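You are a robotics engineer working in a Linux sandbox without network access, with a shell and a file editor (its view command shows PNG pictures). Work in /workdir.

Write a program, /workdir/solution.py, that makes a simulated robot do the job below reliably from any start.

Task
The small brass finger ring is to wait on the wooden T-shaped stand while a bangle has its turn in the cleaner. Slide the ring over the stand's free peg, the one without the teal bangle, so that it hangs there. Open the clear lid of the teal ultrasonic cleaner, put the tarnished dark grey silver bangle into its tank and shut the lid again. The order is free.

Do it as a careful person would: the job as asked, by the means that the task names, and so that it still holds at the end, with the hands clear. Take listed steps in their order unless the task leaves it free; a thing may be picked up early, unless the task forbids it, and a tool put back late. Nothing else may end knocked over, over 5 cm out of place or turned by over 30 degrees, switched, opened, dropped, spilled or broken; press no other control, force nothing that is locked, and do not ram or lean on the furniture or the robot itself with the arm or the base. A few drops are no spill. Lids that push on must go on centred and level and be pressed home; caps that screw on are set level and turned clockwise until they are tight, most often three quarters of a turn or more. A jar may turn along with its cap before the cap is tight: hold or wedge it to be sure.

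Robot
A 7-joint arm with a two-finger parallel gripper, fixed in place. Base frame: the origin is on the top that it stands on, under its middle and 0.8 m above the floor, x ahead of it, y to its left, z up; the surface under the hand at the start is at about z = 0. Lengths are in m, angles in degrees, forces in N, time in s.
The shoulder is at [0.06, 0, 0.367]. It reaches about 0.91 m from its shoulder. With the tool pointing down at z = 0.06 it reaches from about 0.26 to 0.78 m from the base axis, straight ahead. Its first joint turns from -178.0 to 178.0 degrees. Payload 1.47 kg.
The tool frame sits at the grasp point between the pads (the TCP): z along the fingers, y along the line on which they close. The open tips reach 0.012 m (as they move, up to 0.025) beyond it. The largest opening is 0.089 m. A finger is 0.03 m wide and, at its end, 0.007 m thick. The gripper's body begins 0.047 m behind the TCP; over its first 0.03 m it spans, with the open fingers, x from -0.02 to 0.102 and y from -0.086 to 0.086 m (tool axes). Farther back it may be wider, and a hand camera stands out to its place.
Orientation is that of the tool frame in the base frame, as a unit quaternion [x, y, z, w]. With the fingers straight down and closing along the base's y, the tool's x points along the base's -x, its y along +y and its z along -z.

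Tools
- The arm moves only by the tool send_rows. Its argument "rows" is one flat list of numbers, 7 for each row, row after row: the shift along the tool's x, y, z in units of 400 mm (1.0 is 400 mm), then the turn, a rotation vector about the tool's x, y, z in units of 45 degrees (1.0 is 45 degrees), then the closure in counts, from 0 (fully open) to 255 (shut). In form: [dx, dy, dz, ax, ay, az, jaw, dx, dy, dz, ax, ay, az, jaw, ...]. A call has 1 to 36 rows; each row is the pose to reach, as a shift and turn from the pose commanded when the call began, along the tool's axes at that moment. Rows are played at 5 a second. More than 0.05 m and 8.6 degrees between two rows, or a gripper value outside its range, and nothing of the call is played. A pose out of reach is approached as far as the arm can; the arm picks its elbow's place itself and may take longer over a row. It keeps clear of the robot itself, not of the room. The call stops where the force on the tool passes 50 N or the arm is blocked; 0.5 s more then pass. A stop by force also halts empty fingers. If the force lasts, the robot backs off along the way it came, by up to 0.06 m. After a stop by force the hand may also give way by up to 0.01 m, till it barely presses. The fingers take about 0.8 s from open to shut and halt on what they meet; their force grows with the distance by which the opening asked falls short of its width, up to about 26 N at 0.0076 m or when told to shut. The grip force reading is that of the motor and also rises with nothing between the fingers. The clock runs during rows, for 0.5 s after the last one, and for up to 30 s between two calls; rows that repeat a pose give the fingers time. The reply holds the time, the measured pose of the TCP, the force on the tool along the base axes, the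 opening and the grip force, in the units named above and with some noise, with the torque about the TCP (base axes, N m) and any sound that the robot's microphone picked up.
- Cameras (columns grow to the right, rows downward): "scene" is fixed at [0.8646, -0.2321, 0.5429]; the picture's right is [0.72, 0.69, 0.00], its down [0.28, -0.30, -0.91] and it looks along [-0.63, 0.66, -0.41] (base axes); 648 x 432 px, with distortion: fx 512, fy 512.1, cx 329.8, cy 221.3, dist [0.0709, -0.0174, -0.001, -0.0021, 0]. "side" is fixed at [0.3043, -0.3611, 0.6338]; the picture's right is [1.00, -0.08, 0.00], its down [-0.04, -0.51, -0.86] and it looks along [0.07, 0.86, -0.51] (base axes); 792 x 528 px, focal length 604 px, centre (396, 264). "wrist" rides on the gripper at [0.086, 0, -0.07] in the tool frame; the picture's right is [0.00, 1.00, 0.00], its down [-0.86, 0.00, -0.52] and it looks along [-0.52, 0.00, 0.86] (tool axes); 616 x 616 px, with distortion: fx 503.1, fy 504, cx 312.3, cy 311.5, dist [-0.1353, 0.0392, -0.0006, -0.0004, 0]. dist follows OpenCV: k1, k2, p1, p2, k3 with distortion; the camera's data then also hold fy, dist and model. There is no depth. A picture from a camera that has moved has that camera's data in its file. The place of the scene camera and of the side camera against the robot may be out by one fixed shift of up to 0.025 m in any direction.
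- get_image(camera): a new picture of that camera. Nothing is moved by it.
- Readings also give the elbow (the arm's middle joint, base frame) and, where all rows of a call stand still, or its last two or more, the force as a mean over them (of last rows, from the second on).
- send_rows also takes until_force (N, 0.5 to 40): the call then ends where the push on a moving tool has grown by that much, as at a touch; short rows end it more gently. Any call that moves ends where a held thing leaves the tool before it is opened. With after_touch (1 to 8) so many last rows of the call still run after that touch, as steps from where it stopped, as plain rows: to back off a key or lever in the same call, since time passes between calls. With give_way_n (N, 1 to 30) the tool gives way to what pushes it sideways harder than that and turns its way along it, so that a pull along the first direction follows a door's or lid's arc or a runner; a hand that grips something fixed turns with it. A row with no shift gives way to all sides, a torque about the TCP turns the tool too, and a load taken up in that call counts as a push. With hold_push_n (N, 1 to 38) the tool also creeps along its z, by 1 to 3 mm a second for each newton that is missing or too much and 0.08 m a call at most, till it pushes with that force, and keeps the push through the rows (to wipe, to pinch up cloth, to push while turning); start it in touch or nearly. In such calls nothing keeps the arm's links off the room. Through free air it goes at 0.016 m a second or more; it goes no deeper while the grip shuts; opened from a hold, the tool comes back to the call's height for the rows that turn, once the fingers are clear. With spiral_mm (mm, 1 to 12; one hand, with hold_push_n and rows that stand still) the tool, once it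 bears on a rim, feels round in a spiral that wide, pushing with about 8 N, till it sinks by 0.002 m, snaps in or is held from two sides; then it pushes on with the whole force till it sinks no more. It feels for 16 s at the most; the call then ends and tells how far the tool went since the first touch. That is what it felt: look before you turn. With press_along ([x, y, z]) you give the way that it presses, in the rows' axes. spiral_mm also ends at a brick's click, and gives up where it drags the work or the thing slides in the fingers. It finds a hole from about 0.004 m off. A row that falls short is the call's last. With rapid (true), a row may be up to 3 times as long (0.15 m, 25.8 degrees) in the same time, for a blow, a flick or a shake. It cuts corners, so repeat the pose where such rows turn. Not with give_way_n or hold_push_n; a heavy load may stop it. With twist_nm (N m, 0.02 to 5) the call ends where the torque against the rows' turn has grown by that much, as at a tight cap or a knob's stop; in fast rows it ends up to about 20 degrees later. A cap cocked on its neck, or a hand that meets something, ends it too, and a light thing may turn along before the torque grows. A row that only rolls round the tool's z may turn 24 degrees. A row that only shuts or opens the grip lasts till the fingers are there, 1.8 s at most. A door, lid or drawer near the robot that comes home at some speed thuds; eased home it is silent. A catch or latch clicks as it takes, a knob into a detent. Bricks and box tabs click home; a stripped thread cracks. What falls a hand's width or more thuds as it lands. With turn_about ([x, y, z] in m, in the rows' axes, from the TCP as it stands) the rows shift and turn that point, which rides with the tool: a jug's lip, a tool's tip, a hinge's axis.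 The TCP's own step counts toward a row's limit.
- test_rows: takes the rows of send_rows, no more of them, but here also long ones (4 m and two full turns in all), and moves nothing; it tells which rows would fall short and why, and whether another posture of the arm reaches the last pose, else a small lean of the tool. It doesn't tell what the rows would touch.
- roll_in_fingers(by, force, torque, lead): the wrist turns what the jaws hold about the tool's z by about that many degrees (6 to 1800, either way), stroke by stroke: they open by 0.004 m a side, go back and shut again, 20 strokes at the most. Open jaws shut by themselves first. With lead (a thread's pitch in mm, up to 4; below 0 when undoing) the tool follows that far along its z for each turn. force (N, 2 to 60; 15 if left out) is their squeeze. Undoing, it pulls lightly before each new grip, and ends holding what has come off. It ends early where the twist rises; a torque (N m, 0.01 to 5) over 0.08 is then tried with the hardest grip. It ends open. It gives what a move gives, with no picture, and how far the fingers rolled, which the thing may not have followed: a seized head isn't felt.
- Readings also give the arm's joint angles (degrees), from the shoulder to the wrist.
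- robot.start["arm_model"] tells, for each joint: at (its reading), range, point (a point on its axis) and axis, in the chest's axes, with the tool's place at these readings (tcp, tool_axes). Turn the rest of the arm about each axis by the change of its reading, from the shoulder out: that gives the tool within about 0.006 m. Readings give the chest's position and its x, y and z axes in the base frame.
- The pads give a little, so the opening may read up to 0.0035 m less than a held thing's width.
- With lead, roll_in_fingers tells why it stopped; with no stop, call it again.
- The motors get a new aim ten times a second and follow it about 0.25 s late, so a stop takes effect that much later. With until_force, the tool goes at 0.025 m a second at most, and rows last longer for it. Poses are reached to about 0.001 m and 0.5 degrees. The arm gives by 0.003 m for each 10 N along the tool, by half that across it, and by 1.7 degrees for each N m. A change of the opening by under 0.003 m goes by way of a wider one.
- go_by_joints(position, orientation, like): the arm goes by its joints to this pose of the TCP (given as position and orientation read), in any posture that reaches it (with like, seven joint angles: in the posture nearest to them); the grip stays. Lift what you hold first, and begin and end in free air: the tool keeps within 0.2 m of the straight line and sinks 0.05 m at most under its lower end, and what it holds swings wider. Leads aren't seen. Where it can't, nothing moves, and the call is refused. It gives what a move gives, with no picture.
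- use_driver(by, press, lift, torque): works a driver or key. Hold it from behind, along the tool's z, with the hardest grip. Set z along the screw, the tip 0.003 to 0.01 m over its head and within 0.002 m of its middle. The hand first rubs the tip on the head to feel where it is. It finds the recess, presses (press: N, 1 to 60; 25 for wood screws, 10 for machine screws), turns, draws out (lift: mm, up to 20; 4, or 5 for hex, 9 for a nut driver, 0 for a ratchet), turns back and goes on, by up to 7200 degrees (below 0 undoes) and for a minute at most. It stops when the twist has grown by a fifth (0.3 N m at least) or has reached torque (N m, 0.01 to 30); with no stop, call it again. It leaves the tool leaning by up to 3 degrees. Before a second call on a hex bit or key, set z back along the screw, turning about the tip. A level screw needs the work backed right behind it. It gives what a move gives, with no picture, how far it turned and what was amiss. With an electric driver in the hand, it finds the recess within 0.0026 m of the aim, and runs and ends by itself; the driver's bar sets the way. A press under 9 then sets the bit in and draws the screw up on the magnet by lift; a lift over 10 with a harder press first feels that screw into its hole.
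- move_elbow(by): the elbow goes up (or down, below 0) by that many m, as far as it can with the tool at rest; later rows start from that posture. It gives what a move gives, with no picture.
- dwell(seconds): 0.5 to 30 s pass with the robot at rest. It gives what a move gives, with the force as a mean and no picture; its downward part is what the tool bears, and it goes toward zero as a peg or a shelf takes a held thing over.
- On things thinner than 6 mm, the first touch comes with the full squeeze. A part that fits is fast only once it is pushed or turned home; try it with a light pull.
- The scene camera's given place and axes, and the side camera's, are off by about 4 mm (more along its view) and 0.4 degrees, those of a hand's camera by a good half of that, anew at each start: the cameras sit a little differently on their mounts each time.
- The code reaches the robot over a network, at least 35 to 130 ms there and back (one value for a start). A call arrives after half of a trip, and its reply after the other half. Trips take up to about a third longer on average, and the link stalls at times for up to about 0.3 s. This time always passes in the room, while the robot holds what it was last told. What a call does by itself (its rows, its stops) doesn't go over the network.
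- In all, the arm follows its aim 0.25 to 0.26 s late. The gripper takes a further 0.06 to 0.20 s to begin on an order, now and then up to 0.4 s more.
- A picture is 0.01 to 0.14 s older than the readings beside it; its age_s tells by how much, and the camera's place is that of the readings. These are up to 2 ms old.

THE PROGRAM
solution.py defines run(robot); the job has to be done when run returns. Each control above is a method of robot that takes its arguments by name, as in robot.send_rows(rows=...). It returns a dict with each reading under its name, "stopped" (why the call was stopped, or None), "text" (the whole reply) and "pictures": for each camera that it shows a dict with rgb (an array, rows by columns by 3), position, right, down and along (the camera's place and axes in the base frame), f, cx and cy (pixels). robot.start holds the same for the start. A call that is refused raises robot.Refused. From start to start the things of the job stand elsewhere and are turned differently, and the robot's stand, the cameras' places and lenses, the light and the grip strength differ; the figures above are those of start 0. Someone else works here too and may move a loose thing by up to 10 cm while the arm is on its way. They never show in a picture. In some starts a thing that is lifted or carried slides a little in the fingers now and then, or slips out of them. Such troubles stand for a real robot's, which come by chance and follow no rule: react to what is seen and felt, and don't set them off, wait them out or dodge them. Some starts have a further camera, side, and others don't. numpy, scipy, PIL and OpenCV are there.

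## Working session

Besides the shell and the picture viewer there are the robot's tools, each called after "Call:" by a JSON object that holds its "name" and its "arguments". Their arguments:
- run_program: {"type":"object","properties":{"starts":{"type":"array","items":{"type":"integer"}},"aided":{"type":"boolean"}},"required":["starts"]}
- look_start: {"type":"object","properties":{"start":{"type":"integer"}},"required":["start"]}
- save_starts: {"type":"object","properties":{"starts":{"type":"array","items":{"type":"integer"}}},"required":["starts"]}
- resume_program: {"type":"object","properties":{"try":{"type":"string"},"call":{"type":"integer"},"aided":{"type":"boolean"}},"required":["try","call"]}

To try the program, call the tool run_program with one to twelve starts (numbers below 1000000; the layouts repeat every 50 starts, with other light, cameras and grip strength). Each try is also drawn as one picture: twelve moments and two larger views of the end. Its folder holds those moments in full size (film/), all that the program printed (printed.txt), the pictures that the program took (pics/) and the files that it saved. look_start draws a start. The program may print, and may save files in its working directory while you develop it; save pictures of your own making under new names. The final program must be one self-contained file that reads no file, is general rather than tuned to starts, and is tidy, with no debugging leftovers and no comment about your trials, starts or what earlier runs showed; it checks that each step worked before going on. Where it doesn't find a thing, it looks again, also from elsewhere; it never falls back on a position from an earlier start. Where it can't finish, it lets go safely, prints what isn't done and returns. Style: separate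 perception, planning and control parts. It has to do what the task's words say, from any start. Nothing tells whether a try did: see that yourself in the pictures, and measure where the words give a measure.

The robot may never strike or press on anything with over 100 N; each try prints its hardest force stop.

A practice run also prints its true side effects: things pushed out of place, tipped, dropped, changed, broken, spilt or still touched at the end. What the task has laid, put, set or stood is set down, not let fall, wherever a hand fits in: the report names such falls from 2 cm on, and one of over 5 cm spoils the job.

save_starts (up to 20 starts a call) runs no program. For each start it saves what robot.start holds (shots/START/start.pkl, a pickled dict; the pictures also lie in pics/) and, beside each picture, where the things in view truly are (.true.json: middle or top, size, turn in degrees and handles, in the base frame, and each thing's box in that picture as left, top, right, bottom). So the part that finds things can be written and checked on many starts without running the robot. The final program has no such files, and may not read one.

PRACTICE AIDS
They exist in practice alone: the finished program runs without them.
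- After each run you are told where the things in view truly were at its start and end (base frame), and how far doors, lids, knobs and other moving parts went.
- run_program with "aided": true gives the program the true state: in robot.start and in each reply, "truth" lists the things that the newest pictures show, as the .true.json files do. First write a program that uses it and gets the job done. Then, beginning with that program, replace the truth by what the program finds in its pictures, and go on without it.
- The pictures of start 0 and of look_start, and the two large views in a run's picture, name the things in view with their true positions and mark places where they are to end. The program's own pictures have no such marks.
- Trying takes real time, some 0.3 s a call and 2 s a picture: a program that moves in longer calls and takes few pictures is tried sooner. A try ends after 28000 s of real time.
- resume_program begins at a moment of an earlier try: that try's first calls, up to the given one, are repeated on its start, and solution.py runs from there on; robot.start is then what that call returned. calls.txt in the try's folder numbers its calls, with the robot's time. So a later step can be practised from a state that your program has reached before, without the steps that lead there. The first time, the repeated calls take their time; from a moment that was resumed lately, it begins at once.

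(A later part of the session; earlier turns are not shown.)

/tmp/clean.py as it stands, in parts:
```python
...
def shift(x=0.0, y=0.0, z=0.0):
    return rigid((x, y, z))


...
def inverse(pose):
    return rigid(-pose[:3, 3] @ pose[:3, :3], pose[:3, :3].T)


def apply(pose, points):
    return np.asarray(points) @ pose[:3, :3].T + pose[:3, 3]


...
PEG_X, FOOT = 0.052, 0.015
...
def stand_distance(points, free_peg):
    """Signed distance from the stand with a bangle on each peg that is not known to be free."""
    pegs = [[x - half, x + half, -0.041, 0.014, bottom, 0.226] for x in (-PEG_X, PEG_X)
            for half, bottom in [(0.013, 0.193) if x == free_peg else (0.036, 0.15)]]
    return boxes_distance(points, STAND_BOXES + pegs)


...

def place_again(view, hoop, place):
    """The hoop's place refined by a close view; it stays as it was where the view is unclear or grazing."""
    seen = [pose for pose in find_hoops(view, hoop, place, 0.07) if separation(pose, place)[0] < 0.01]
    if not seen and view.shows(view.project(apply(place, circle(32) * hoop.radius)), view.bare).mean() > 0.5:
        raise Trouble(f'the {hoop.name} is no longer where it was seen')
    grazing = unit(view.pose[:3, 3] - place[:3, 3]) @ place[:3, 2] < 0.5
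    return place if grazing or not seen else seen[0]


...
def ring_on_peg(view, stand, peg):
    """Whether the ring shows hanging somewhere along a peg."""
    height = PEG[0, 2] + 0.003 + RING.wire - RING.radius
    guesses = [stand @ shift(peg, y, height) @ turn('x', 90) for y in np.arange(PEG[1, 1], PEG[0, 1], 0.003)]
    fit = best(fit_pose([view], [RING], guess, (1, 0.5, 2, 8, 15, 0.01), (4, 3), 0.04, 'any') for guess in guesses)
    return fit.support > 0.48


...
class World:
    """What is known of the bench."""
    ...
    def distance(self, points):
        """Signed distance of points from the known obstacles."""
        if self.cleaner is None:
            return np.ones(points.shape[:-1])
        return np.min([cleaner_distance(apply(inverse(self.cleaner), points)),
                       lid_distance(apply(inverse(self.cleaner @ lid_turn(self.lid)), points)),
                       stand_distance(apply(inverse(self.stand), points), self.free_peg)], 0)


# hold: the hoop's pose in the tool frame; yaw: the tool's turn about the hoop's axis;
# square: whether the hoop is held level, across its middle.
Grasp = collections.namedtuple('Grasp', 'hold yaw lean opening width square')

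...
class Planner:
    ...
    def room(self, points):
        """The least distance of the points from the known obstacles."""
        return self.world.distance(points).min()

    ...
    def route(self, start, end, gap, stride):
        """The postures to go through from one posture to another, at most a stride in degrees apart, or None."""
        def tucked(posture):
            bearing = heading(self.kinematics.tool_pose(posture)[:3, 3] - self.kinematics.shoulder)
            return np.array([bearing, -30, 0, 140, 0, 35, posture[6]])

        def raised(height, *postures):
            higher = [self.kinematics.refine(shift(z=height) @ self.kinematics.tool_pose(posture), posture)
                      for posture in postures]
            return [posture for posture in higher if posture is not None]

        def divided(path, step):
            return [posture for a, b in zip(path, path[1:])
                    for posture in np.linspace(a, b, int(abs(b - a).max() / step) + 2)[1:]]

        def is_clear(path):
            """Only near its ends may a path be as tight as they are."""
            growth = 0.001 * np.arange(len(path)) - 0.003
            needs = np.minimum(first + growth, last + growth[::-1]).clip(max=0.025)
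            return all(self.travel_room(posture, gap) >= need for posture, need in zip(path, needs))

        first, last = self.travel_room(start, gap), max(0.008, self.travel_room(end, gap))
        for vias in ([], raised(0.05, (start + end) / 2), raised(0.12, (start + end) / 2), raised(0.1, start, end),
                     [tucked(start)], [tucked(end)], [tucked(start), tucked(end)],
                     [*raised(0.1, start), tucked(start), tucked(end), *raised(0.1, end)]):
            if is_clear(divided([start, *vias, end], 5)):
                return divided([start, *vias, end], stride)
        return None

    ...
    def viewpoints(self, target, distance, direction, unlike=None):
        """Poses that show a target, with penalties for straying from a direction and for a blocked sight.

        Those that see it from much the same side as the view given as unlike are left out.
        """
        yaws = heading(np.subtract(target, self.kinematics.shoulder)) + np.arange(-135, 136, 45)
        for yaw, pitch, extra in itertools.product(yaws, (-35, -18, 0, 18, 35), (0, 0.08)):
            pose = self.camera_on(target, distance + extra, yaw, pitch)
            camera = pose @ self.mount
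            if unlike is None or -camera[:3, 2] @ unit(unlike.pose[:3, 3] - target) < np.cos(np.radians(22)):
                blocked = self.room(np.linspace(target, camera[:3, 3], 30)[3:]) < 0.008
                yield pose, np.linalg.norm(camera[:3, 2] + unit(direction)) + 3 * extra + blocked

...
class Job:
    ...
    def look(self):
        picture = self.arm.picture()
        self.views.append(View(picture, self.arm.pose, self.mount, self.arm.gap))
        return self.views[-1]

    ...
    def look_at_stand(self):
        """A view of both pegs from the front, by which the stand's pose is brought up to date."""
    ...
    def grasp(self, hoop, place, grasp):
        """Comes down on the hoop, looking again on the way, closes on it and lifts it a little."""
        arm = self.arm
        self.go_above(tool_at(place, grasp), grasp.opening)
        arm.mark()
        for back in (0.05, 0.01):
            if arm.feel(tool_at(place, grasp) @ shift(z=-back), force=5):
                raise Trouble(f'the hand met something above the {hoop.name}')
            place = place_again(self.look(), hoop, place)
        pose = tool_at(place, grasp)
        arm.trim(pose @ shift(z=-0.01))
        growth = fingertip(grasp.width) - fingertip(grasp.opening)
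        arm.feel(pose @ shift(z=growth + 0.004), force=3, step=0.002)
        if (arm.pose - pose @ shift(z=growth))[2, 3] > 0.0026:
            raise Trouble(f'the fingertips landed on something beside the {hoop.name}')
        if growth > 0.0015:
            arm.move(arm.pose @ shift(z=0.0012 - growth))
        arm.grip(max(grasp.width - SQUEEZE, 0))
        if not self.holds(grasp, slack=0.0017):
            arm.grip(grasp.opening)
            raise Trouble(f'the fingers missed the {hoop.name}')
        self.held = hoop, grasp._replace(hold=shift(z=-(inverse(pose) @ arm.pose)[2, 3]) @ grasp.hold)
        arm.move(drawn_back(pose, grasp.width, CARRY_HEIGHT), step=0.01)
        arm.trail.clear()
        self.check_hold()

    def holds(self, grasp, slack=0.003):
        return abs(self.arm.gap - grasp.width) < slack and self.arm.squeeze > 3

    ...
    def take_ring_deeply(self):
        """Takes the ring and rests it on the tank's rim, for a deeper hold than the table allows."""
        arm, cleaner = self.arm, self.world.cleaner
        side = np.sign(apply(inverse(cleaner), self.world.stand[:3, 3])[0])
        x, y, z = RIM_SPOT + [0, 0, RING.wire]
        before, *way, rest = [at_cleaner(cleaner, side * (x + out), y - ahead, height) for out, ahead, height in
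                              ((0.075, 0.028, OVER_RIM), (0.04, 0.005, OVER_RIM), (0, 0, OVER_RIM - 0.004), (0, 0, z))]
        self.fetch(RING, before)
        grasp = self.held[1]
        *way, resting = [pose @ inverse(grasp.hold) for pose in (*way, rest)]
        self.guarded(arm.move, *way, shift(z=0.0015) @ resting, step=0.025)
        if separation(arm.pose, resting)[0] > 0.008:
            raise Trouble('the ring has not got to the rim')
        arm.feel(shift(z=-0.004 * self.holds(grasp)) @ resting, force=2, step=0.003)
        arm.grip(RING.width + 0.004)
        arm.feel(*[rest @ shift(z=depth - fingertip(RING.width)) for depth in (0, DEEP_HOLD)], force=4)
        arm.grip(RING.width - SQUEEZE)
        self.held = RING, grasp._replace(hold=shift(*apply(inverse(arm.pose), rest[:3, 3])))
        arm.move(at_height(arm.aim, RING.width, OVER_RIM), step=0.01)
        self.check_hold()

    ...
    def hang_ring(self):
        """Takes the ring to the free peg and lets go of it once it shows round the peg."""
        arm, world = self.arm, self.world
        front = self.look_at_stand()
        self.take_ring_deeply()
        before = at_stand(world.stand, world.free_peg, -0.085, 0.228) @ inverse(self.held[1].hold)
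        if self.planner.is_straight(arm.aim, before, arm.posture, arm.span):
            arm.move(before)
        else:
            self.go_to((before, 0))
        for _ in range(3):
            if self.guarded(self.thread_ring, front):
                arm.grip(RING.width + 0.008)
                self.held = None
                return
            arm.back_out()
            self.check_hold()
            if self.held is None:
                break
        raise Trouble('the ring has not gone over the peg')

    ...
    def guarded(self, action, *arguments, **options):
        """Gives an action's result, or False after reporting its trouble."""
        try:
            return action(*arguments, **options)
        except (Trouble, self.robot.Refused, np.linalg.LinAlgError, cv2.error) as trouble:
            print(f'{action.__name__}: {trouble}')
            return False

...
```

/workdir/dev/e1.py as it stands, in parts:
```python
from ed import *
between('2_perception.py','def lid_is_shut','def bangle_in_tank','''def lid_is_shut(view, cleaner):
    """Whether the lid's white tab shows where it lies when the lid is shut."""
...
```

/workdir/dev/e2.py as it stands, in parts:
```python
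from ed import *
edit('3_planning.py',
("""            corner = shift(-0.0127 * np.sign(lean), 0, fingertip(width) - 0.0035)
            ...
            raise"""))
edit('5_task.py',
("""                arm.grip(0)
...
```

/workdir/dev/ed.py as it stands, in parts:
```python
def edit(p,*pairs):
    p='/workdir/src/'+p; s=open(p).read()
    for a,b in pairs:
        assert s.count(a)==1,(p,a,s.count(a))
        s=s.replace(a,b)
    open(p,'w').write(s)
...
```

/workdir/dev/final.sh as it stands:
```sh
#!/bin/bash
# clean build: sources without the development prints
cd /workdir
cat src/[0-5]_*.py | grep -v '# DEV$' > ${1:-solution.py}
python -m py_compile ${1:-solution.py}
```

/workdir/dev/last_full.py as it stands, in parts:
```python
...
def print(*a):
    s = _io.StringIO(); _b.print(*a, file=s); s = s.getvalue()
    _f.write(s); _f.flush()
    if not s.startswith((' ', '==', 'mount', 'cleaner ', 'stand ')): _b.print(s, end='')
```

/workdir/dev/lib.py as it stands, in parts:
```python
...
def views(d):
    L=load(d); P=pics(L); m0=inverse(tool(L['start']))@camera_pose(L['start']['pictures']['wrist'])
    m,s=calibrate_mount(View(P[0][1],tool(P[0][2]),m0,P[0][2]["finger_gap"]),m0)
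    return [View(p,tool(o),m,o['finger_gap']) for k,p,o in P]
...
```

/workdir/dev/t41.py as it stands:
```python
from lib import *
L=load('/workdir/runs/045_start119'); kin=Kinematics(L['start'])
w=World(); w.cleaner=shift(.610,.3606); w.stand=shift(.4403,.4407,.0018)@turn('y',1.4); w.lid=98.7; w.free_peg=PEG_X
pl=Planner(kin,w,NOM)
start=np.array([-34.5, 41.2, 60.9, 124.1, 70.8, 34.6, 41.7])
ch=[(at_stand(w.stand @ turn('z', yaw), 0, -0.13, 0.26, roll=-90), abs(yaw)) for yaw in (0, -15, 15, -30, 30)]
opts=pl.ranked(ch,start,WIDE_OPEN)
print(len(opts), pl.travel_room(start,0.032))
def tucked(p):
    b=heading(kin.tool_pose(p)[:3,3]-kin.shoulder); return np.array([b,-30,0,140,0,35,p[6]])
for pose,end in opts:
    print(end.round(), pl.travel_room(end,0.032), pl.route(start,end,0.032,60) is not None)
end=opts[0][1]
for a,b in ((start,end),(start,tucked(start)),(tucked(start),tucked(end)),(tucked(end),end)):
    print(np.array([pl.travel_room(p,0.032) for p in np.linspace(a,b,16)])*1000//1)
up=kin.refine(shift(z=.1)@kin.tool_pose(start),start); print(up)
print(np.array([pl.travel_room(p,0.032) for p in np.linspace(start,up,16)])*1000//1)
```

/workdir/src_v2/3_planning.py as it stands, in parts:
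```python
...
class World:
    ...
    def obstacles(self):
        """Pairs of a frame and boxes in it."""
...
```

View /workdir/v/a.jpg

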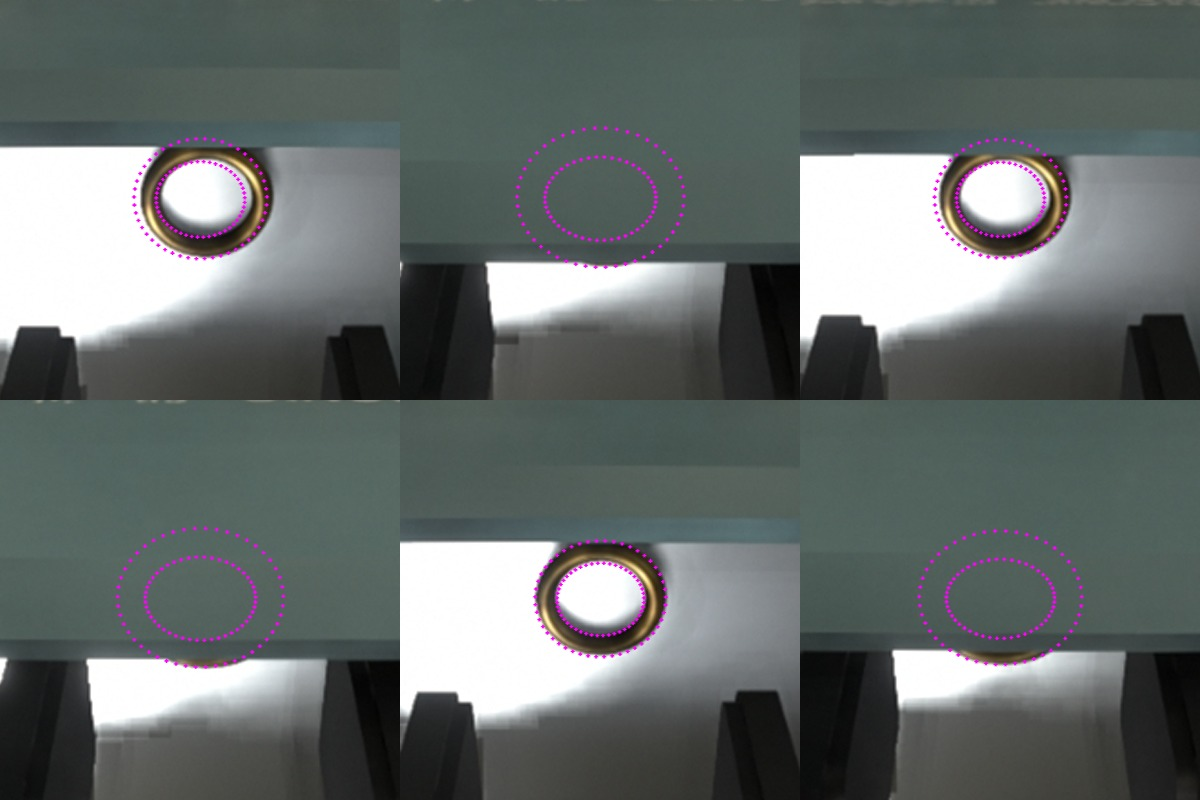

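```bash
cd /workdir; python - <<'E'
import sys; sys.path.insert(0,'dev')
from ed import *
edit('2_perception.py',
 ("return fit.support > 0.48", "return fit.support > 0.42"),
 ('''def place_again(view, hoop, place):
    """The hoop's place refined by a close view; it stays as it was where the view is unclear or grazing."""
''','''def place_again(view, hoop, place, world):
    """The hoop's place refined by a close view; it stays as it was where the view is blocked, unclear or grazing."""
    if world.sight_room(place[:3, 3], view.pose[:3, 3]) < 0:
        return place
'''))
edit('3_planning.py',
 ('''                       stand_distance(apply(inverse(self.stand), points), self.free_peg)], 0)
''','''                       stand_distance(apply(inverse(self.stand), points), self.free_peg)], 0)

    def sight_room(self, target, eye):
        """How far a line of sight stays from the known obstacles."""
        return self.distance(np.linspace(target, eye, 30)[3:]).min()
'''),
 ("blocked = self.room(np.linspace(target, camera[:3, 3], 30)[3:]) < 0.008", "blocked = self.world.sight_room(target, camera[:3, 3]) < 0.008"),
 ('''        def is_clear(path):
            """Only near its ends may a path be as tight as they are."""
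            growth = 0.001 * np.arange(len(path)) - 0.003
            needs = np.minimum(first + growth, last + growth[::-1]).clip(max=0.025)
''','''        def is_clear(path, margin):
            """Only near its ends may a path be as tight as they are."""
            growth = 0.001 * np.arange(len(path)) - 0.003
            needs = np.minimum(first + growth, last + growth[::-1]).clip(max=margin)
'''),
 ('''        for vias in ([], raised(0.05, (start + end) / 2), raised(0.12, (start + end) / 2), raised(0.1, start, end),
                     [tucked(start)], [tucked(end)], [tucked(start), tucked(end)],
                     [*raised(0.1, start), tucked(start), tucked(end), *raised(0.1, end)]):
            if is_clear(divided([start, *vias, end], 5)):
''','''        ways = ([], raised(0.05, (start + end) / 2), raised(0.12, (start + end) / 2), raised(0.1, start, end),
                [tucked(start)], [tucked(end)], [tucked(start), tucked(end)],
                [*raised(0.1, start), tucked(start), tucked(end), *raised(0.1, end)])
        for margin, vias in itertools.product((0.025, 0.015), ways):
            if is_clear(divided([start, *vias, end], 5), margin):
'''))
edit('5_task.py',
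 ("place = place_again(self.look(), hoop, place)", "place = place_again(self.look(), hoop, place, self.world)"),
 ('''        self.guarded(arm.move, *way, shift(z=0.0015) @ resting, step=0.025)
        if separation''','''        self.guarded(arm.move, *way, shift(z=0.0015) @ resting, step=0.025)
        if self.holds(grasp):
            self.guarded(arm.trim, shift(z=0.0015) @ resting, 0.0012)
        if separation'''),
 ('''        front = self.look_at_stand()
        self.take_ring_deeply()''','''        front = self.look_at_stand()
        if ring_on_peg(front, world.stand, world.free_peg):
            return
        self.take_ring_deeply()'''))
E
dev/build.sh; dev/final.sh /tmp/clean.py; python dev/lint.py /tmp/clean.py; cd dev; python t41.py | head -7; python - <<'E'
from lib import *
V=views('/workdir/runs/045_start129'); w=World(); w.cleaner=shift(.559,.359); w.stand=shift(.39,.44); w.lid=98; w.free_peg=PEG_X
for i in (24,25,30,31,38,39):
    place=shift(0.5469,0.3445,0.0364) if i<35 else shift(0.5640,0.3476,0.0364)
    print(i, w.sight_room(place[:3,3],V[i].pose[:3,3]))
E
```

```text
unused def run
5 0.02706439335061536
[  15.   10.    1.  136.   91.   65. -142.] 0.07061718750388461 True
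[  10.   23.    3.  118.   74.   76. -138.] 0.06153223897412023 True
[  25.   -1.    0.  150.  114.   53. -148.] 0.06154252660099702 True
[   9.   38.    5.   95.   62.   87. -133.] 0.04698564087410675 True
[  17.  -10.   23.  157.  147.   42. -157.] 0.04588769966961018 True
[27. 23. 23. 25. 27. 35. 38. 39. 42. 47. 51. 52. 54. 58. 64. 70.]
24 0.0046733756144825
25 -0.004066822254578592
30 0.0038173807429437573
31 -0.004019571844403866
38 0.00444244887724371
39 -0.003425714648192732
```

```bash
cd /workdir; python - <<'E'
import sys; sys.path.insert(0,'dev')
from ed import *
edit('5_task.py',('''        if ring_on_peg(front, world.stand, world.free_peg):
            return
''',''))
E
dev/build.sh; dev/final.sh /tmp/clean.py; python dev/lint.py /tmp/clean.py
```

```text
unused def run
```

Call:
{"name": "run_program", "arguments": {"starts": [102,119,129,154,156,159,161,162]}}

```text
start 102: the program ran to its end; ended at 286 s after 164 calls; force stops 0; side effects: none; picture: runs/046_start102/film.png
truly, at the start (base frame, m): grimy brass ring middle [0.27, 0.056, 0.002], turned -96.0 degrees; right peg of the stand top [0.397, 0.43, 0.215], turned 0.0 degrees; cleaner's lid middle [0.51, 0.358, 0.095], turned to -0.0 degrees (shut 0.0, open 100.0); grimy silver bangle middle [0.484, 0.05, 0.002], turned 16.0 degrees
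truly, at the end (base frame, m): grimy brass ring middle [0.397, 0.43, 0.208], turned 0.0 degrees; right peg of the stand top [0.398, 0.43, 0.215], turned 0.0 degrees; cleaner's lid middle [0.51, 0.358, 0.095], turned to -0.0 degrees (shut 0.0, open 100.0); grimy silver bangle middle [0.51, 0.36, 0.038], turned 32.0 degrees; cleaner's tank top [0.51, 0.36, 0.035], turned 0.0 degrees; ultrasonic cleaner middle [0.51, 0.341, 0.046], turned 0.0 degrees; cleaner's start key middle [0.55, 0.28, 0.035], slid to -0.0 (shut 0.0, open 0.002); cleaner's time key middle [0.47, 0.28, 0.035], slid to -0.0 (shut 0.0, open 0.002); enamelled bangle middle [0.293, 0.444, 0.191], turned 0.0 degrees; display stand middle [0.343, 0.44, 0.114], turned 0.0 degrees; UV lamp middle [0.725, 0.38, 0.036], turned 0.0 degrees; ultrasonic cleaner cord middle [0.512, 0.519, 0.011]; UV lamp's start key middle [0.765, 0.35, 0.073], slid to -0.0 (shut 0.0, open 0.002); ultrasonic cleaner plug middle [0.52, 0.598, 0.08], turned 0.0 degrees; UV lamp's drawer middle [0.725, 0.355, 0.018], slid to 0.0 (shut 0.0, open 0.085); resin bezel pendant middle [0.66, 0.163, 0.002], turned 0.0 degrees
truly, parts that move: cleaner's lid turns from 0 (shut) to 100 (open) degrees: -0 at the start, -0 to 98.4 on the way, -0 at the end; cleaner's time key slides from 0 (shut) to 2 (open) mm: -0 at the start, -0 to -0 on the way, -0 at the end; cleaner's start key slides from 0 (shut) to 2 (open) mm: -0 at the start, -0 to -0 on the way, -0 at the end; earring hook turns from -100 (shut) to 100 (open) degrees: -0 at the start, -0 to -0 on the way, -0 at the end; UV lamp's start key slides from 0 (shut) to 2 (open) mm: -0 at the start, -0 to -0 on the way, -0 at the end; UV lamp's drawer slides from 0 (shut) to 85 (open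) mm: 0 at the start, 0 to 0 on the way, 0 at the end
The job is done.

start 119: the program ran to its end; ended at 256 s after 151 calls; force stops 0; side effects: none; picture: runs/046_start119/film.png
truly, at the start (base frame, m): grimy brass ring middle [0.592, 0.028, 0.002], turned -172.0 degrees; right peg of the stand top [0.497, 0.43, 0.215], turned 0.0 degrees; cleaner's lid middle [0.61, 0.358, 0.095], turned to -0.0 degrees (shut 0.0, open 100.0); grimy silver bangle middle [0.679, 0.161, 0.002], turned -31.0 degrees; cleaner's tank top [0.61, 0.36, 0.035], turned 0.0 degrees; findings dish middle [0.39, 0.16, 0.014], turned 0.0 degrees; small wooden bead middle [0.319, 0.152, 0.002], turned -113.0 degrees; small glass bead middle [0.336, 0.166, 0.002], turned 168.0 degrees; small wooden bead middle [0.317, 0.167, 0.002], turned 80.0 degrees; ear wire middle [0.291, 0.147, 0.001], turned 98.0 degrees; silver thread spool middle [0.259, 0.187, 0.012], turned -178.0 degrees; small wooden bead middle [0.356, 0.227, 0.002], turned 155.0 degrees; ear wire middle [0.335, 0.227, 0.001], turned -140.0 degrees; wire hoop middle [0.296, 0.214, 0.0], turned 138.0 degrees; wire hoop middle [0.284, 0.213, 0.001], turned -80.0 degrees; wire hoop middle [0.304, 0.228, 0.002], turned -160.0 degrees
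truly, at the end (base frame, m): grimy brass ring middle [0.498, 0.426, 0.208], turned -173.0 degrees; right peg of the stand top [0.498, 0.43, 0.215], turned 0.0 degrees; cleaner's lid middle [0.61, 0.358, 0.095], turned to -0.0 degrees (shut 0.0, open 100.0); grimy silver bangle middle [0.61, 0.368, 0.038], turned -49.0 degrees; cleaner's tank top [0.61, 0.36, 0.035], turned 0.0 degrees; ultrasonic cleaner middle [0.61, 0.341, 0.046], turned 0.0 degrees; cleaner's start key middle [0.65, 0.28, 0.035], slid to -0.0 (shut 0.0, open 0.002); cleaner's time key middle [0.57, 0.28, 0.035], slid to -0.0 (shut 0.0, open 0.002); enamelled bangle middle [0.393, 0.444, 0.191], turned 0.0 degrees; display stand middle [0.443, 0.44, 0.114], turned 0.0 degrees; UV lamp middle [0.825, 0.38, 0.036], turned 0.0 degrees; ultrasonic cleaner cord middle [0.612, 0.519, 0.011]; UV lamp's start key middle [0.865, 0.35, 0.073], slid to -0.0 (shut 0.0, open 0.002); ultrasonic cleaner plug middle [0.62, 0.598, 0.08], turned 0.0 degrees; UV lamp's drawer middle [0.825, 0.355, 0.018], slid to 0.0 (shut 0.0, open 0.085); resin bezel pendant middle [0.76, 0.163, 0.002], turned 0.0 degrees
truly, parts that move: cleaner's lid turns from 0 (shut) to 100 (open) degrees: -0 at the start, -0 to 97.6 on the way, -0 at the end; cleaner's time key slides from 0 (shut) to 2 (open) mm: -0 at the start, -0 to -0 on the way, -0 at the end; earring hook turns from -100 (shut) to 100 (open) degrees: -0 at the start, -0 to -0 on the way, -0 at the end; cleaner's start key slides from 0 (shut) to 2 (open) mm: -0 at the start, -0 to -0 on the way, -0 at the end; UV lamp's start key slides from 0 (shut) to 2 (open) mm: -0 at the start, -0 to -0 on the way, -0 at the end; UV lamp's drawer slides from 0 (shut) to 85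 (open) mm: 0 at the start, 0 to 0 on the way, 0 at the end; threaded glass bead turns from -152 (shut) to 168 (open) degrees: -0 at the start, -0 to -0 on the way, -0 at the end; polisher's switch turns from -10 (shut) to 10 (open) degrees: -10 at the start, -10 to -10 on the way, -10 at the end
load_bangle: stopped in row 11: the held thing left the tool; the commanded pose is now the measured one
check_hold: the bangle slipped out of the fingers
The job is done.

start 129: the program ran to its end; ended at 661 s after 368 calls; force stops 0; side effects: none; picture: runs/046_start129/film.png
truly, at the start (base frame, m): grimy brass ring middle [0.408, 0.074, 0.002], turned -157.0 degrees; right peg of the stand top [0.447, 0.43, 0.215], turned 0.0 degrees; cleaner's lid middle [0.56, 0.358, 0.095], turned to -0.0 degrees (shut 0.0, open 100.0); grimy silver bangle middle [0.539, 0.079, 0.002], turned 121.0 degrees; cleaner's tank top [0.56, 0.36, 0.035], turned 0.0 degrees; ear wire middle [0.411, 0.125, 0.001], turned 64.0 degrees; cleaner's time key middle [0.52, 0.28, 0.035], slid to -0.0 (shut 0.0, open 0.002); findings dish middle [0.34, 0.16, 0.014], turned 0.0 degrees; cleaner's start key middle [0.6, 0.28, 0.035], slid to -0.0 (shut 0.0, open 0.002); enamelled bangle middle [0.343, 0.444, 0.191], turned 0.0 degrees; resin bezel pendant middle [0.71, 0.163, 0.002], turned 0.0 degrees; ultrasonic cleaner middle [0.56, 0.341, 0.046], turned 0.0 degrees
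truly, at the end (base frame, m): grimy brass ring middle [0.447, 0.427, 0.208], turned 179.0 degrees; right peg of the stand top [0.448, 0.43, 0.215], turned 0.0 degrees; cleaner's lid middle [0.56, 0.358, 0.095], turned to -0.0 degrees (shut 0.0, open 100.0); grimy silver bangle middle [0.561, 0.359, 0.038], turned 136.0 degrees; ultrasonic cleaner middle [0.56, 0.341, 0.046], turned 0.0 degrees; cleaner's time key middle [0.52, 0.28, 0.035], slid to -0.0 (shut 0.0, open 0.002); cleaner's start key middle [0.6, 0.28, 0.035], slid to -0.0 (shut 0.0, open 0.002); enamelled bangle middle [0.343, 0.444, 0.191], turned 0.0 degrees; display stand middle [0.393, 0.44, 0.114], turned 0.0 degrees; UV lamp middle [0.775, 0.38, 0.036], turned 0.0 degrees; ultrasonic cleaner cord middle [0.562, 0.519, 0.011]; UV lamp's start key middle [0.815, 0.35, 0.073], slid to -0.0 (shut 0.0, open 0.002); UV lamp's drawer middle [0.775, 0.355, 0.018], slid to 0.0 (shut 0.0, open 0.085); ultrasonic cleaner plug middle [0.57, 0.598, 0.08], turned 0.0 degrees; resin bezel pendant middle [0.71, 0.163, 0.002], turned 0.0 degrees; resin bezel pendant middle [0.755, 0.163, 0.002], turned 0.0 degrees
truly, parts that move: cleaner's lid turns from 0 (shut) to 100 (open) degrees: -0 at the start, -0 to 98.3 on the way, -0 at the end; cleaner's time key slides from 0 (shut) to 2 (open) mm: -0 at the start, -0 to -0 on the way, -0 at the end; cleaner's start key slides from 0 (shut) to 2 (open) mm: -0 at the start, -0 to -0 on the way, -0 at the end; earring hook turns from -100 (shut) to 100 (open) degrees: -0 at the start, -0 to -0 on the way, -0 at the end; UV lamp's start key slides from 0 (shut) to 2 (open) mm: -0 at the start, -0 to -0 on the way, -0 at the end; UV lamp's drawer slides from 0 (shut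) to 85 (open) mm: 0 at the start, 0 to 0 on the way, 0 at the end; pliers handle turns from 0 (shut) to 26 (open) degrees: -0 at the start, -0 to -0 on the way, -0 at the end; brooch needle turns from 0 (shut) to 120 (open) degrees: -0 at the start, -0 to -0 on the way, -0 at the end
ring_hangs: there is no clear way to where the hand has to go
hang_ring: there is no clear way to where the hand has to go
ring_hangs: there is no clear way to where the hand has to go
hang_ring: there is no clear way to where the hand has to go
ring_hangs: there is no clear way to where the hand has to go
hang_ring: there is no clear way to where the hand has to go
ring_hangs: there is no clear way to where the hand has to go
hang_ring: there is no clear way to where the hand has to go
ring_hangs: there is no clear way to where the hand has to go
hang_ring: there is no clear way to where the hand has to go
ring_hangs: there is no clear way to where the hand has to go
hang_ring: there is no clear way to where the hand has to go
ring_hangs: there is no clear way to where the hand has to go
hang_ring: there is no clear way to where the hand has to go
ring_hangs: there is no clear way to where the hand has to go
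look_from: there is no clear way to where the hand has to go
pick: the ring is not in sight
look_from: there is no clear way to where the hand has to go
hang_ring: the ring is not in sight
The job is done.

start 154: the program ran to its end; ended at 314 s after 186 calls; force stops 0; side effects: none; picture: runs/046_start154/film.png
truly, at the start (base frame, m): grimy brass ring middle [0.317, 0.087, 0.002], turned -86.0 degrees; right peg of the stand top [0.447, 0.43, 0.215], turned 0.0 degrees; cleaner's lid middle [0.56, 0.358, 0.095], turned to -0.0 degrees (shut 0.0, open 100.0); grimy silver bangle middle [0.427, -0.021, 0.002], turned -73.0 degrees; cleaner's tank top [0.56, 0.36, 0.035], turned 0.0 degrees; enamelled bangle middle [0.343, 0.444, 0.191], turned 0.0 degrees; display stand middle [0.393, 0.44, 0.114], turned 0.0 degrees; cleaner's time key middle [0.52, 0.28, 0.035], slid to -0.0 (shut 0.0, open 0.002); small glass bead middle [0.316, 0.332, 0.002], turned -21.0 degrees; small glass bead middle [0.306, 0.353, 0.002], turned -83.0 degrees; small wooden bead middle [0.295, 0.392, 0.002], turned -152.0 degrees
truly, at the end (base frame, m): grimy brass ring middle [0.448, 0.426, 0.208], turned -170.0 degrees; right peg of the stand top [0.448, 0.43, 0.215], turned 0.0 degrees; cleaner's lid middle [0.56, 0.358, 0.095], turned to -0.0 degrees (shut 0.0, open 100.0); grimy silver bangle middle [0.562, 0.36, 0.038], turned -44.0 degrees; cleaner's tank top [0.56, 0.36, 0.035], turned 0.0 degrees; ultrasonic cleaner middle [0.56, 0.341, 0.046], turned 0.0 degrees; cleaner's time key middle [0.52, 0.28, 0.035], slid to -0.0 (shut 0.0, open 0.002); cleaner's start key middle [0.6, 0.28, 0.035], slid to -0.0 (shut 0.0, open 0.002); enamelled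 bangle middle [0.343, 0.444, 0.191], turned 0.0 degrees; display stand middle [0.393, 0.44, 0.114], turned 0.0 degrees; UV lamp middle [0.775, 0.38, 0.036], turned 0.0 degrees; ultrasonic cleaner cord middle [0.562, 0.519, 0.011]; UV lamp's start key middle [0.815, 0.35, 0.073], slid to -0.0 (shut 0.0, open 0.002); ultrasonic cleaner plug middle [0.57, 0.598, 0.08], turned 0.0 degrees; UV lamp's drawer middle [0.775, 0.355, 0.018], slid to 0.0 (shut 0.0, open 0.085); resin bezel pendant middle [0.71, 0.163, 0.002], turned 0.0 degrees
truly, parts that move: cleaner's lid turns from 0 (shut) to 100 (open) degrees: -0 at the start, -0 to 97.6 on the way, -0 at the end; cleaner's time key slides from 0 (shut) to 2 (open) mm: -0 at the start, -0 to -0 on the way, -0 at the end; earring hook turns from -100 (shut) to 100 (open) degrees: -0 at the start, -0 to -0 on the way, -0 at the end; cleaner's start key slides from 0 (shut) to 2 (open) mm: -0 at the start, -0 to -0 on the way, -0 at the end; UV lamp's start key slides from 0 (shut) to 2 (open) mm: -0 at the start, -0 to -0 on the way, -0 at the end; UV lamp's drawer slides from 0 (shut) to 85 (open) mm: 0 at the start, 0 to 0 on the way, 0 at the end; organiser lid turns from 0 (shut) to 178 (open) degrees: -0 at the start, -0 to -0 on the way, -0 at the end
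hang_ring: stopped in row 9: the held thing left the tool; the commanded pose is now the measured one
check_hold: the ring slipped out of the fingers
The job is done.

start 156: the program ran to its end; ended at 75 s after 50 calls; force stops 0; side effects: none; picture: runs/046_start156/film.png
truly, at the start (base frame, m): grimy brass ring middle [0.685, 0.081, 0.002], turned -27.0 degrees; right peg of the stand top [0.497, 0.43, 0.215], turned 0.0 degrees; cleaner's lid middle [0.61, 0.358, 0.095], turned to -0.0 degrees (shut 0.0, open 100.0); grimy silver bangle middle [0.813, 0.239, 0.002], turned 100.0 degrees; ear wire middle [0.461, 0.125, 0.001], turned 64.0 degrees; findings dish middle [0.39, 0.16, 0.014], turned 0.0 degrees; small wooden bead middle [0.356, 0.227, 0.002], turned 155.0 degrees; cleaner's time key middle [0.57, 0.28, 0.035], slid to -0.0 (shut 0.0, open 0.002); silver thread spool middle [0.259, 0.187, 0.012], turned -178.0 degrees
truly, at the end (base frame, m): grimy brass ring middle [0.685, 0.081, 0.002], turned -27.0 degrees; right peg of the stand top [0.497, 0.43, 0.215], turned 0.0 degrees; cleaner's lid middle [0.61, 0.358, 0.095], turned to -0.0 degrees (shut 0.0, open 100.0); grimy silver bangle middle [0.813, 0.239, 0.002], turned 100.0 degrees; enamelled bangle middle [0.393, 0.444, 0.191], turned 0.0 degrees; wire hoop middle [0.172, 0.412, 0.004], turned 62.0 degrees; engraved barrel bead middle [0.186, 0.339, 0.005], turned 99.0 degrees; wire hoop middle [0.173, 0.413, 0.003], turned 80.0 degrees; engraved barrel bead middle [0.214, 0.356, 0.006], turned -65.0 degrees; small crystal bead middle [0.134, 0.358, 0.003], turned -109.0 degrees; wire hoop middle [0.172, 0.411, 0.002], turned 65.0 degrees; wire hoop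 middle [0.166, 0.408, 0.002], turned -112.0 degrees; coin pearl middle [0.134, 0.406, 0.002], turned 20.0 degrees; small crystal bead middle [0.118, 0.371, 0.003], turned -179.0 degrees; coin pearl middle [0.143, 0.415, 0.002], turned 0.0 degrees; small crystal bead middle [0.116, 0.377, 0.003], turned -105.0 degrees
truly, parts that move: cleaner's lid turns from 0 (shut) to 100 (open) degrees: -0 at the start, -0 to -0 on the way, -0 at the end; cleaner's time key slides from 0 (shut) to 2 (open) mm: -0 at the start, -0 to -0 on the way, -0 at the end; earring hook turns from -100 (shut) to 100 (open) degrees: -0 at the start, -0 to -0 on the way, -0 at the end
look_from: there is no clear way to where the hand has to go
get_bearings: the cleaner or the stand is not in sight
look_from: there is no clear way to where the hand has to go
get_bearings: the cleaner or the stand is not in sight
Not done: hanging the ring on the stand, putting the bangle into the tank

start 159: the program ran to its end; ended at 262 s after 150 calls; force stops 0; side effects: none; picture: runs/046_start159/film.png
truly, at the start (base frame, m): grimy brass ring middle [0.726, 0.233, 0.002], turned 82.0 degrees; right peg of the stand top [0.497, 0.43, 0.215], turned 0.0 degrees; cleaner's lid middle [0.61, 0.358, 0.095], turned to -0.0 degrees (shut 0.0, open 100.0); grimy silver bangle middle [0.682, 0.13, 0.002], turned -161.0 degrees; cleaner's tank top [0.61, 0.36, 0.035], turned 0.0 degrees; ear wire middle [0.461, 0.125, 0.001], turned 64.0 degrees; findings dish middle [0.39, 0.16, 0.014], turned 0.0 degrees; cleaner's time key middle [0.57, 0.28, 0.035], slid to -0.0 (shut 0.0, open 0.002); enamelled bangle middle [0.393, 0.444, 0.191], turned 0.0 degrees; cleaner's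 start key middle [0.65, 0.28, 0.035], slid to -0.0 (shut 0.0, open 0.002); silver thread spool middle [0.259, 0.187, 0.012], turned -178.0 degrees; beaded ball middle [0.304, 0.26, 0.011], turned 32.0 degrees; crochet bead middle [0.266, 0.244, 0.013], turned 8.0 degrees; ultrasonic cleaner middle [0.61, 0.341, 0.046], turned 0.0 degrees
truly, at the end (base frame, m): grimy brass ring middle [0.497, 0.43, 0.208], turned 180.0 degrees; right peg of the stand top [0.498, 0.43, 0.215], turned 0.0 degrees; cleaner's lid middle [0.61, 0.358, 0.095], turned to -0.0 degrees (shut 0.0, open 100.0); grimy silver bangle middle [0.609, 0.36, 0.038], turned -161.0 degrees; cleaner's tank top [0.61, 0.36, 0.035], turned 0.0 degrees; ultrasonic cleaner middle [0.61, 0.341, 0.046], turned 0.0 degrees; cleaner's start key middle [0.65, 0.28, 0.035], slid to -0.0 (shut 0.0, open 0.002); cleaner's time key middle [0.57, 0.28, 0.035], slid to -0.0 (shut 0.0, open 0.002); enamelled bangle middle [0.393, 0.444, 0.191], turned 0.0 degrees; display stand middle [0.443, 0.44, 0.114], turned 0.0 degrees; UV lamp middle [0.825, 0.38, 0.036], turned 0.0 degrees; UV lamp's start key middle [0.865, 0.35, 0.073], slid to -0.0 (shut 0.0, open 0.002); ultrasonic cleaner cord middle [0.612, 0.519, 0.011]; UV lamp's drawer middle [0.825, 0.355, 0.018], slid to 0.0 (shut 0.0, open 0.085); ultrasonic cleaner plug middle [0.62, 0.598, 0.08], turned 0.0 degrees; resin bezel pendant middle [0.76, 0.163, 0.002], turned 0.0 degrees
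truly, parts that move: cleaner's lid turns from 0 (shut) to 100 (open) degrees: -0 at the start, -0 to 97.9 on the way, -0 at the end; cleaner's time key slides from 0 (shut) to 2 (open) mm: -0 at the start, -0 to -0 on the way, -0 at the end; cleaner's start key slides from 0 (shut) to 2 (open) mm: -0 at the start, -0 to -0 on the way, -0 at the end; earring hook turns from -100 (shut) to 100 (open) degrees: -0 at the start, -0 to -0 on the way, -0 at the end; UV lamp's start key slides from 0 (shut) to 2 (open) mm: -0 at the start, -0 to -0 on the way, -0 at the end; UV lamp's drawer slides from 0 (shut) to 85 (open) mm: 0 at the start, 0 to 0 on the way, 0 at the end; polisher's switch turns from -10 (shut) to 10 (open) degrees: -10 at the start, -10 to -10 on the way, -10 at the end
The job is done.

start 161: the program ran to its end; ended at 265 s after 151 calls; force stops 0; side effects: none; picture: runs/046_start161/film.png
truly, at the start (base frame, m): grimy brass ring middle [0.604, 0.231, 0.002], turned -176.0 degrees; right peg of the stand top [0.497, 0.43, 0.215], turned 0.0 degrees; cleaner's lid middle [0.61, 0.358, 0.095], turned to -0.0 degrees (shut 0.0, open 100.0); grimy silver bangle middle [0.452, 0.26, 0.002], turned 110.0 degrees; cleaner's tank top [0.61, 0.36, 0.035], turned 0.0 degrees; findings dish middle [0.39, 0.16, 0.014], turned 0.0 degrees; small glass bead middle [0.336, 0.166, 0.002], turned 168.0 degrees; small wooden bead middle [0.319, 0.152, 0.002], turned -113.0 degrees; small wooden bead middle [0.317, 0.167, 0.002], turned 80.0 degrees; ear wire middle [0.291, 0.147, 0.001], turned 98.0 degrees; enamelled bangle middle [0.393, 0.444, 0.191], turned 0.0 degrees; silver thread spool middle [0.259, 0.187, 0.012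], turned -178.0 degrees; small wooden bead middle [0.356, 0.227, 0.002], turned 155.0 degrees; ear wire middle [0.335, 0.227, 0.001], turned -140.0 degrees; wire hoop middle [0.296, 0.214, 0.0], turned 138.0 degrees; wire hoop middle [0.304, 0.228, 0.002], turned -160.0 degrees
truly, at the end (base frame, m): grimy brass ring middle [0.498, 0.429, 0.208], turned 177.0 degrees; right peg of the stand top [0.498, 0.43, 0.215], turned 0.0 degrees; cleaner's lid middle [0.61, 0.358, 0.095], turned to -0.0 degrees (shut 0.0, open 100.0); grimy silver bangle middle [0.611, 0.359, 0.038], turned 109.0 degrees; cleaner's tank top [0.61, 0.36, 0.035], turned 0.0 degrees; ultrasonic cleaner middle [0.61, 0.341, 0.046], turned 0.0 degrees; cleaner's start key middle [0.65, 0.28, 0.035], slid to -0.0 (shut 0.0, open 0.002); cleaner's time key middle [0.57, 0.28, 0.035], slid to -0.0 (shut 0.0, open 0.002); enamelled bangle middle [0.393, 0.444, 0.191], turned 0.0 degrees; display stand middle [0.443, 0.44, 0.114], turned 0.0 degrees; UV lamp middle [0.825, 0.38, 0.036], turned 0.0 degrees; UV lamp's start key middle [0.865, 0.35, 0.073], slid to -0.0 (shut 0.0, open 0.002); ultrasonic cleaner cord middle [0.612, 0.519, 0.011]; UV lamp's drawer middle [0.825, 0.355, 0.018], slid to 0.0 (shut 0.0, open 0.085); ultrasonic cleaner plug middle [0.62, 0.598, 0.08], turned 0.0 degrees; resin bezel pendant middle [0.76, 0.163, 0.002], turned 0.0 degrees
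truly, parts that move: cleaner's lid turns from 0 (shut) to 100 (open) degrees: -0 at the start, -0 to 98 on the way, -0 at the end; cleaner's time key slides from 0 (shut) to 2 (open) mm: -0 at the start, -0 to -0 on the way, -0 at the end; earring hook turns from -100 (shut) to 100 (open) degrees: -0 at the start, -0 to -0 on the way, -0 at the end; cleaner's start key slides from 0 (shut) to 2 (open) mm: -0 at the start, -0 to -0 on the way, -0 at the end; UV lamp's start key slides from 0 (shut) to 2 (open) mm: -0 at the start, -0 to -0 on the way, -0 at the end; UV lamp's drawer slides from 0 (shut) to 85 (open) mm: 0 at the start, 0 to 0 on the way, 0 at the end
The job is done.

start 162: the program ran to its end; ended at 268 s after 152 calls; force stops 0; side effects: none; picture: runs/046_start162/film.png
truly, at the start (base frame, m): grimy brass ring middle [0.732, 0.125, 0.002], turned 126.0 degrees; right peg of the stand top [0.497, 0.43, 0.215], turned 0.0 degrees; cleaner's lid middle [0.61, 0.358, 0.095], turned to -0.0 degrees (shut 0.0, open 100.0); grimy silver bangle middle [0.531, 0.099, 0.002], turned 77.0 degrees; cleaner's tank top [0.61, 0.36, 0.035], turned 0.0 degrees; enamelled bangle middle [0.393, 0.444, 0.191], turned 0.0 degrees; display stand middle [0.443, 0.44, 0.114], turned 0.0 degrees
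truly, at the end (base frame, m): grimy brass ring middle [0.497, 0.426, 0.208], turned -177.0 degrees; right peg of the stand top [0.498, 0.43, 0.215], turned 0.0 degrees; cleaner's lid middle [0.61, 0.358, 0.095], turned to -0.0 degrees (shut 0.0, open 100.0); grimy silver bangle middle [0.609, 0.361, 0.038], turned 123.0 degrees; cleaner's tank top [0.61, 0.36, 0.035], turned 0.0 degrees; ultrasonic cleaner middle [0.61, 0.341, 0.046], turned 0.0 degrees; cleaner's start key middle [0.65, 0.28, 0.035], slid to -0.0 (shut 0.0, open 0.002); cleaner's time key middle [0.57, 0.28, 0.035], slid to -0.0 (shut 0.0, open 0.002); enamelled bangle middle [0.393, 0.444, 0.191], turned 0.0 degrees; display stand middle [0.443, 0.44, 0.114], turned 0.0 degrees; UV lamp middle [0.825, 0.38, 0.036], turned 0.0 degrees; ultrasonic cleaner cord middle [0.612, 0.519, 0.011]; UV lamp's start key middle [0.865, 0.35, 0.073], slid to -0.0 (shut 0.0, open 0.002); ultrasonic cleaner plug middle [0.62, 0.598, 0.08], turned 0.0 degrees; UV lamp's drawer middle [0.825, 0.355, 0.018], slid to 0.0 (shut 0.0, open 0.085); resin bezel pendant middle [0.76, 0.163, 0.002], turned 0.0 degrees
truly, parts that move: cleaner's lid turns from 0 (shut) to 100 (open) degrees: -0 at the start, -0 to 97.7 on the way, -0 at the end; earring hook turns from -100 (shut) to 100 (open) degrees: -0 at the start, -0 to -0 on the way, -0 at the end; cleaner's time key slides from 0 (shut) to 2 (open) mm: -0 at the start, -0 to -0 on the way, -0 at the end; cleaner's start key slides from 0 (shut) to 2 (open) mm: -0 at the start, -0 to -0 on the way, -0 at the end; UV lamp's start key slides from 0 (shut) to 2 (open) mm: -0 at the start, -0 to -0 on the way, -0 at the end; UV lamp's drawer slides from 0 (shut) to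 85 (open) mm: 0 at the start, 0 to 0 on the way, 0 at the end; polisher's switch turns from -10 (shut) to 10 (open) degrees: -10 at the start, -10 to -10 on the way, -10 at the end
The job is done.
```

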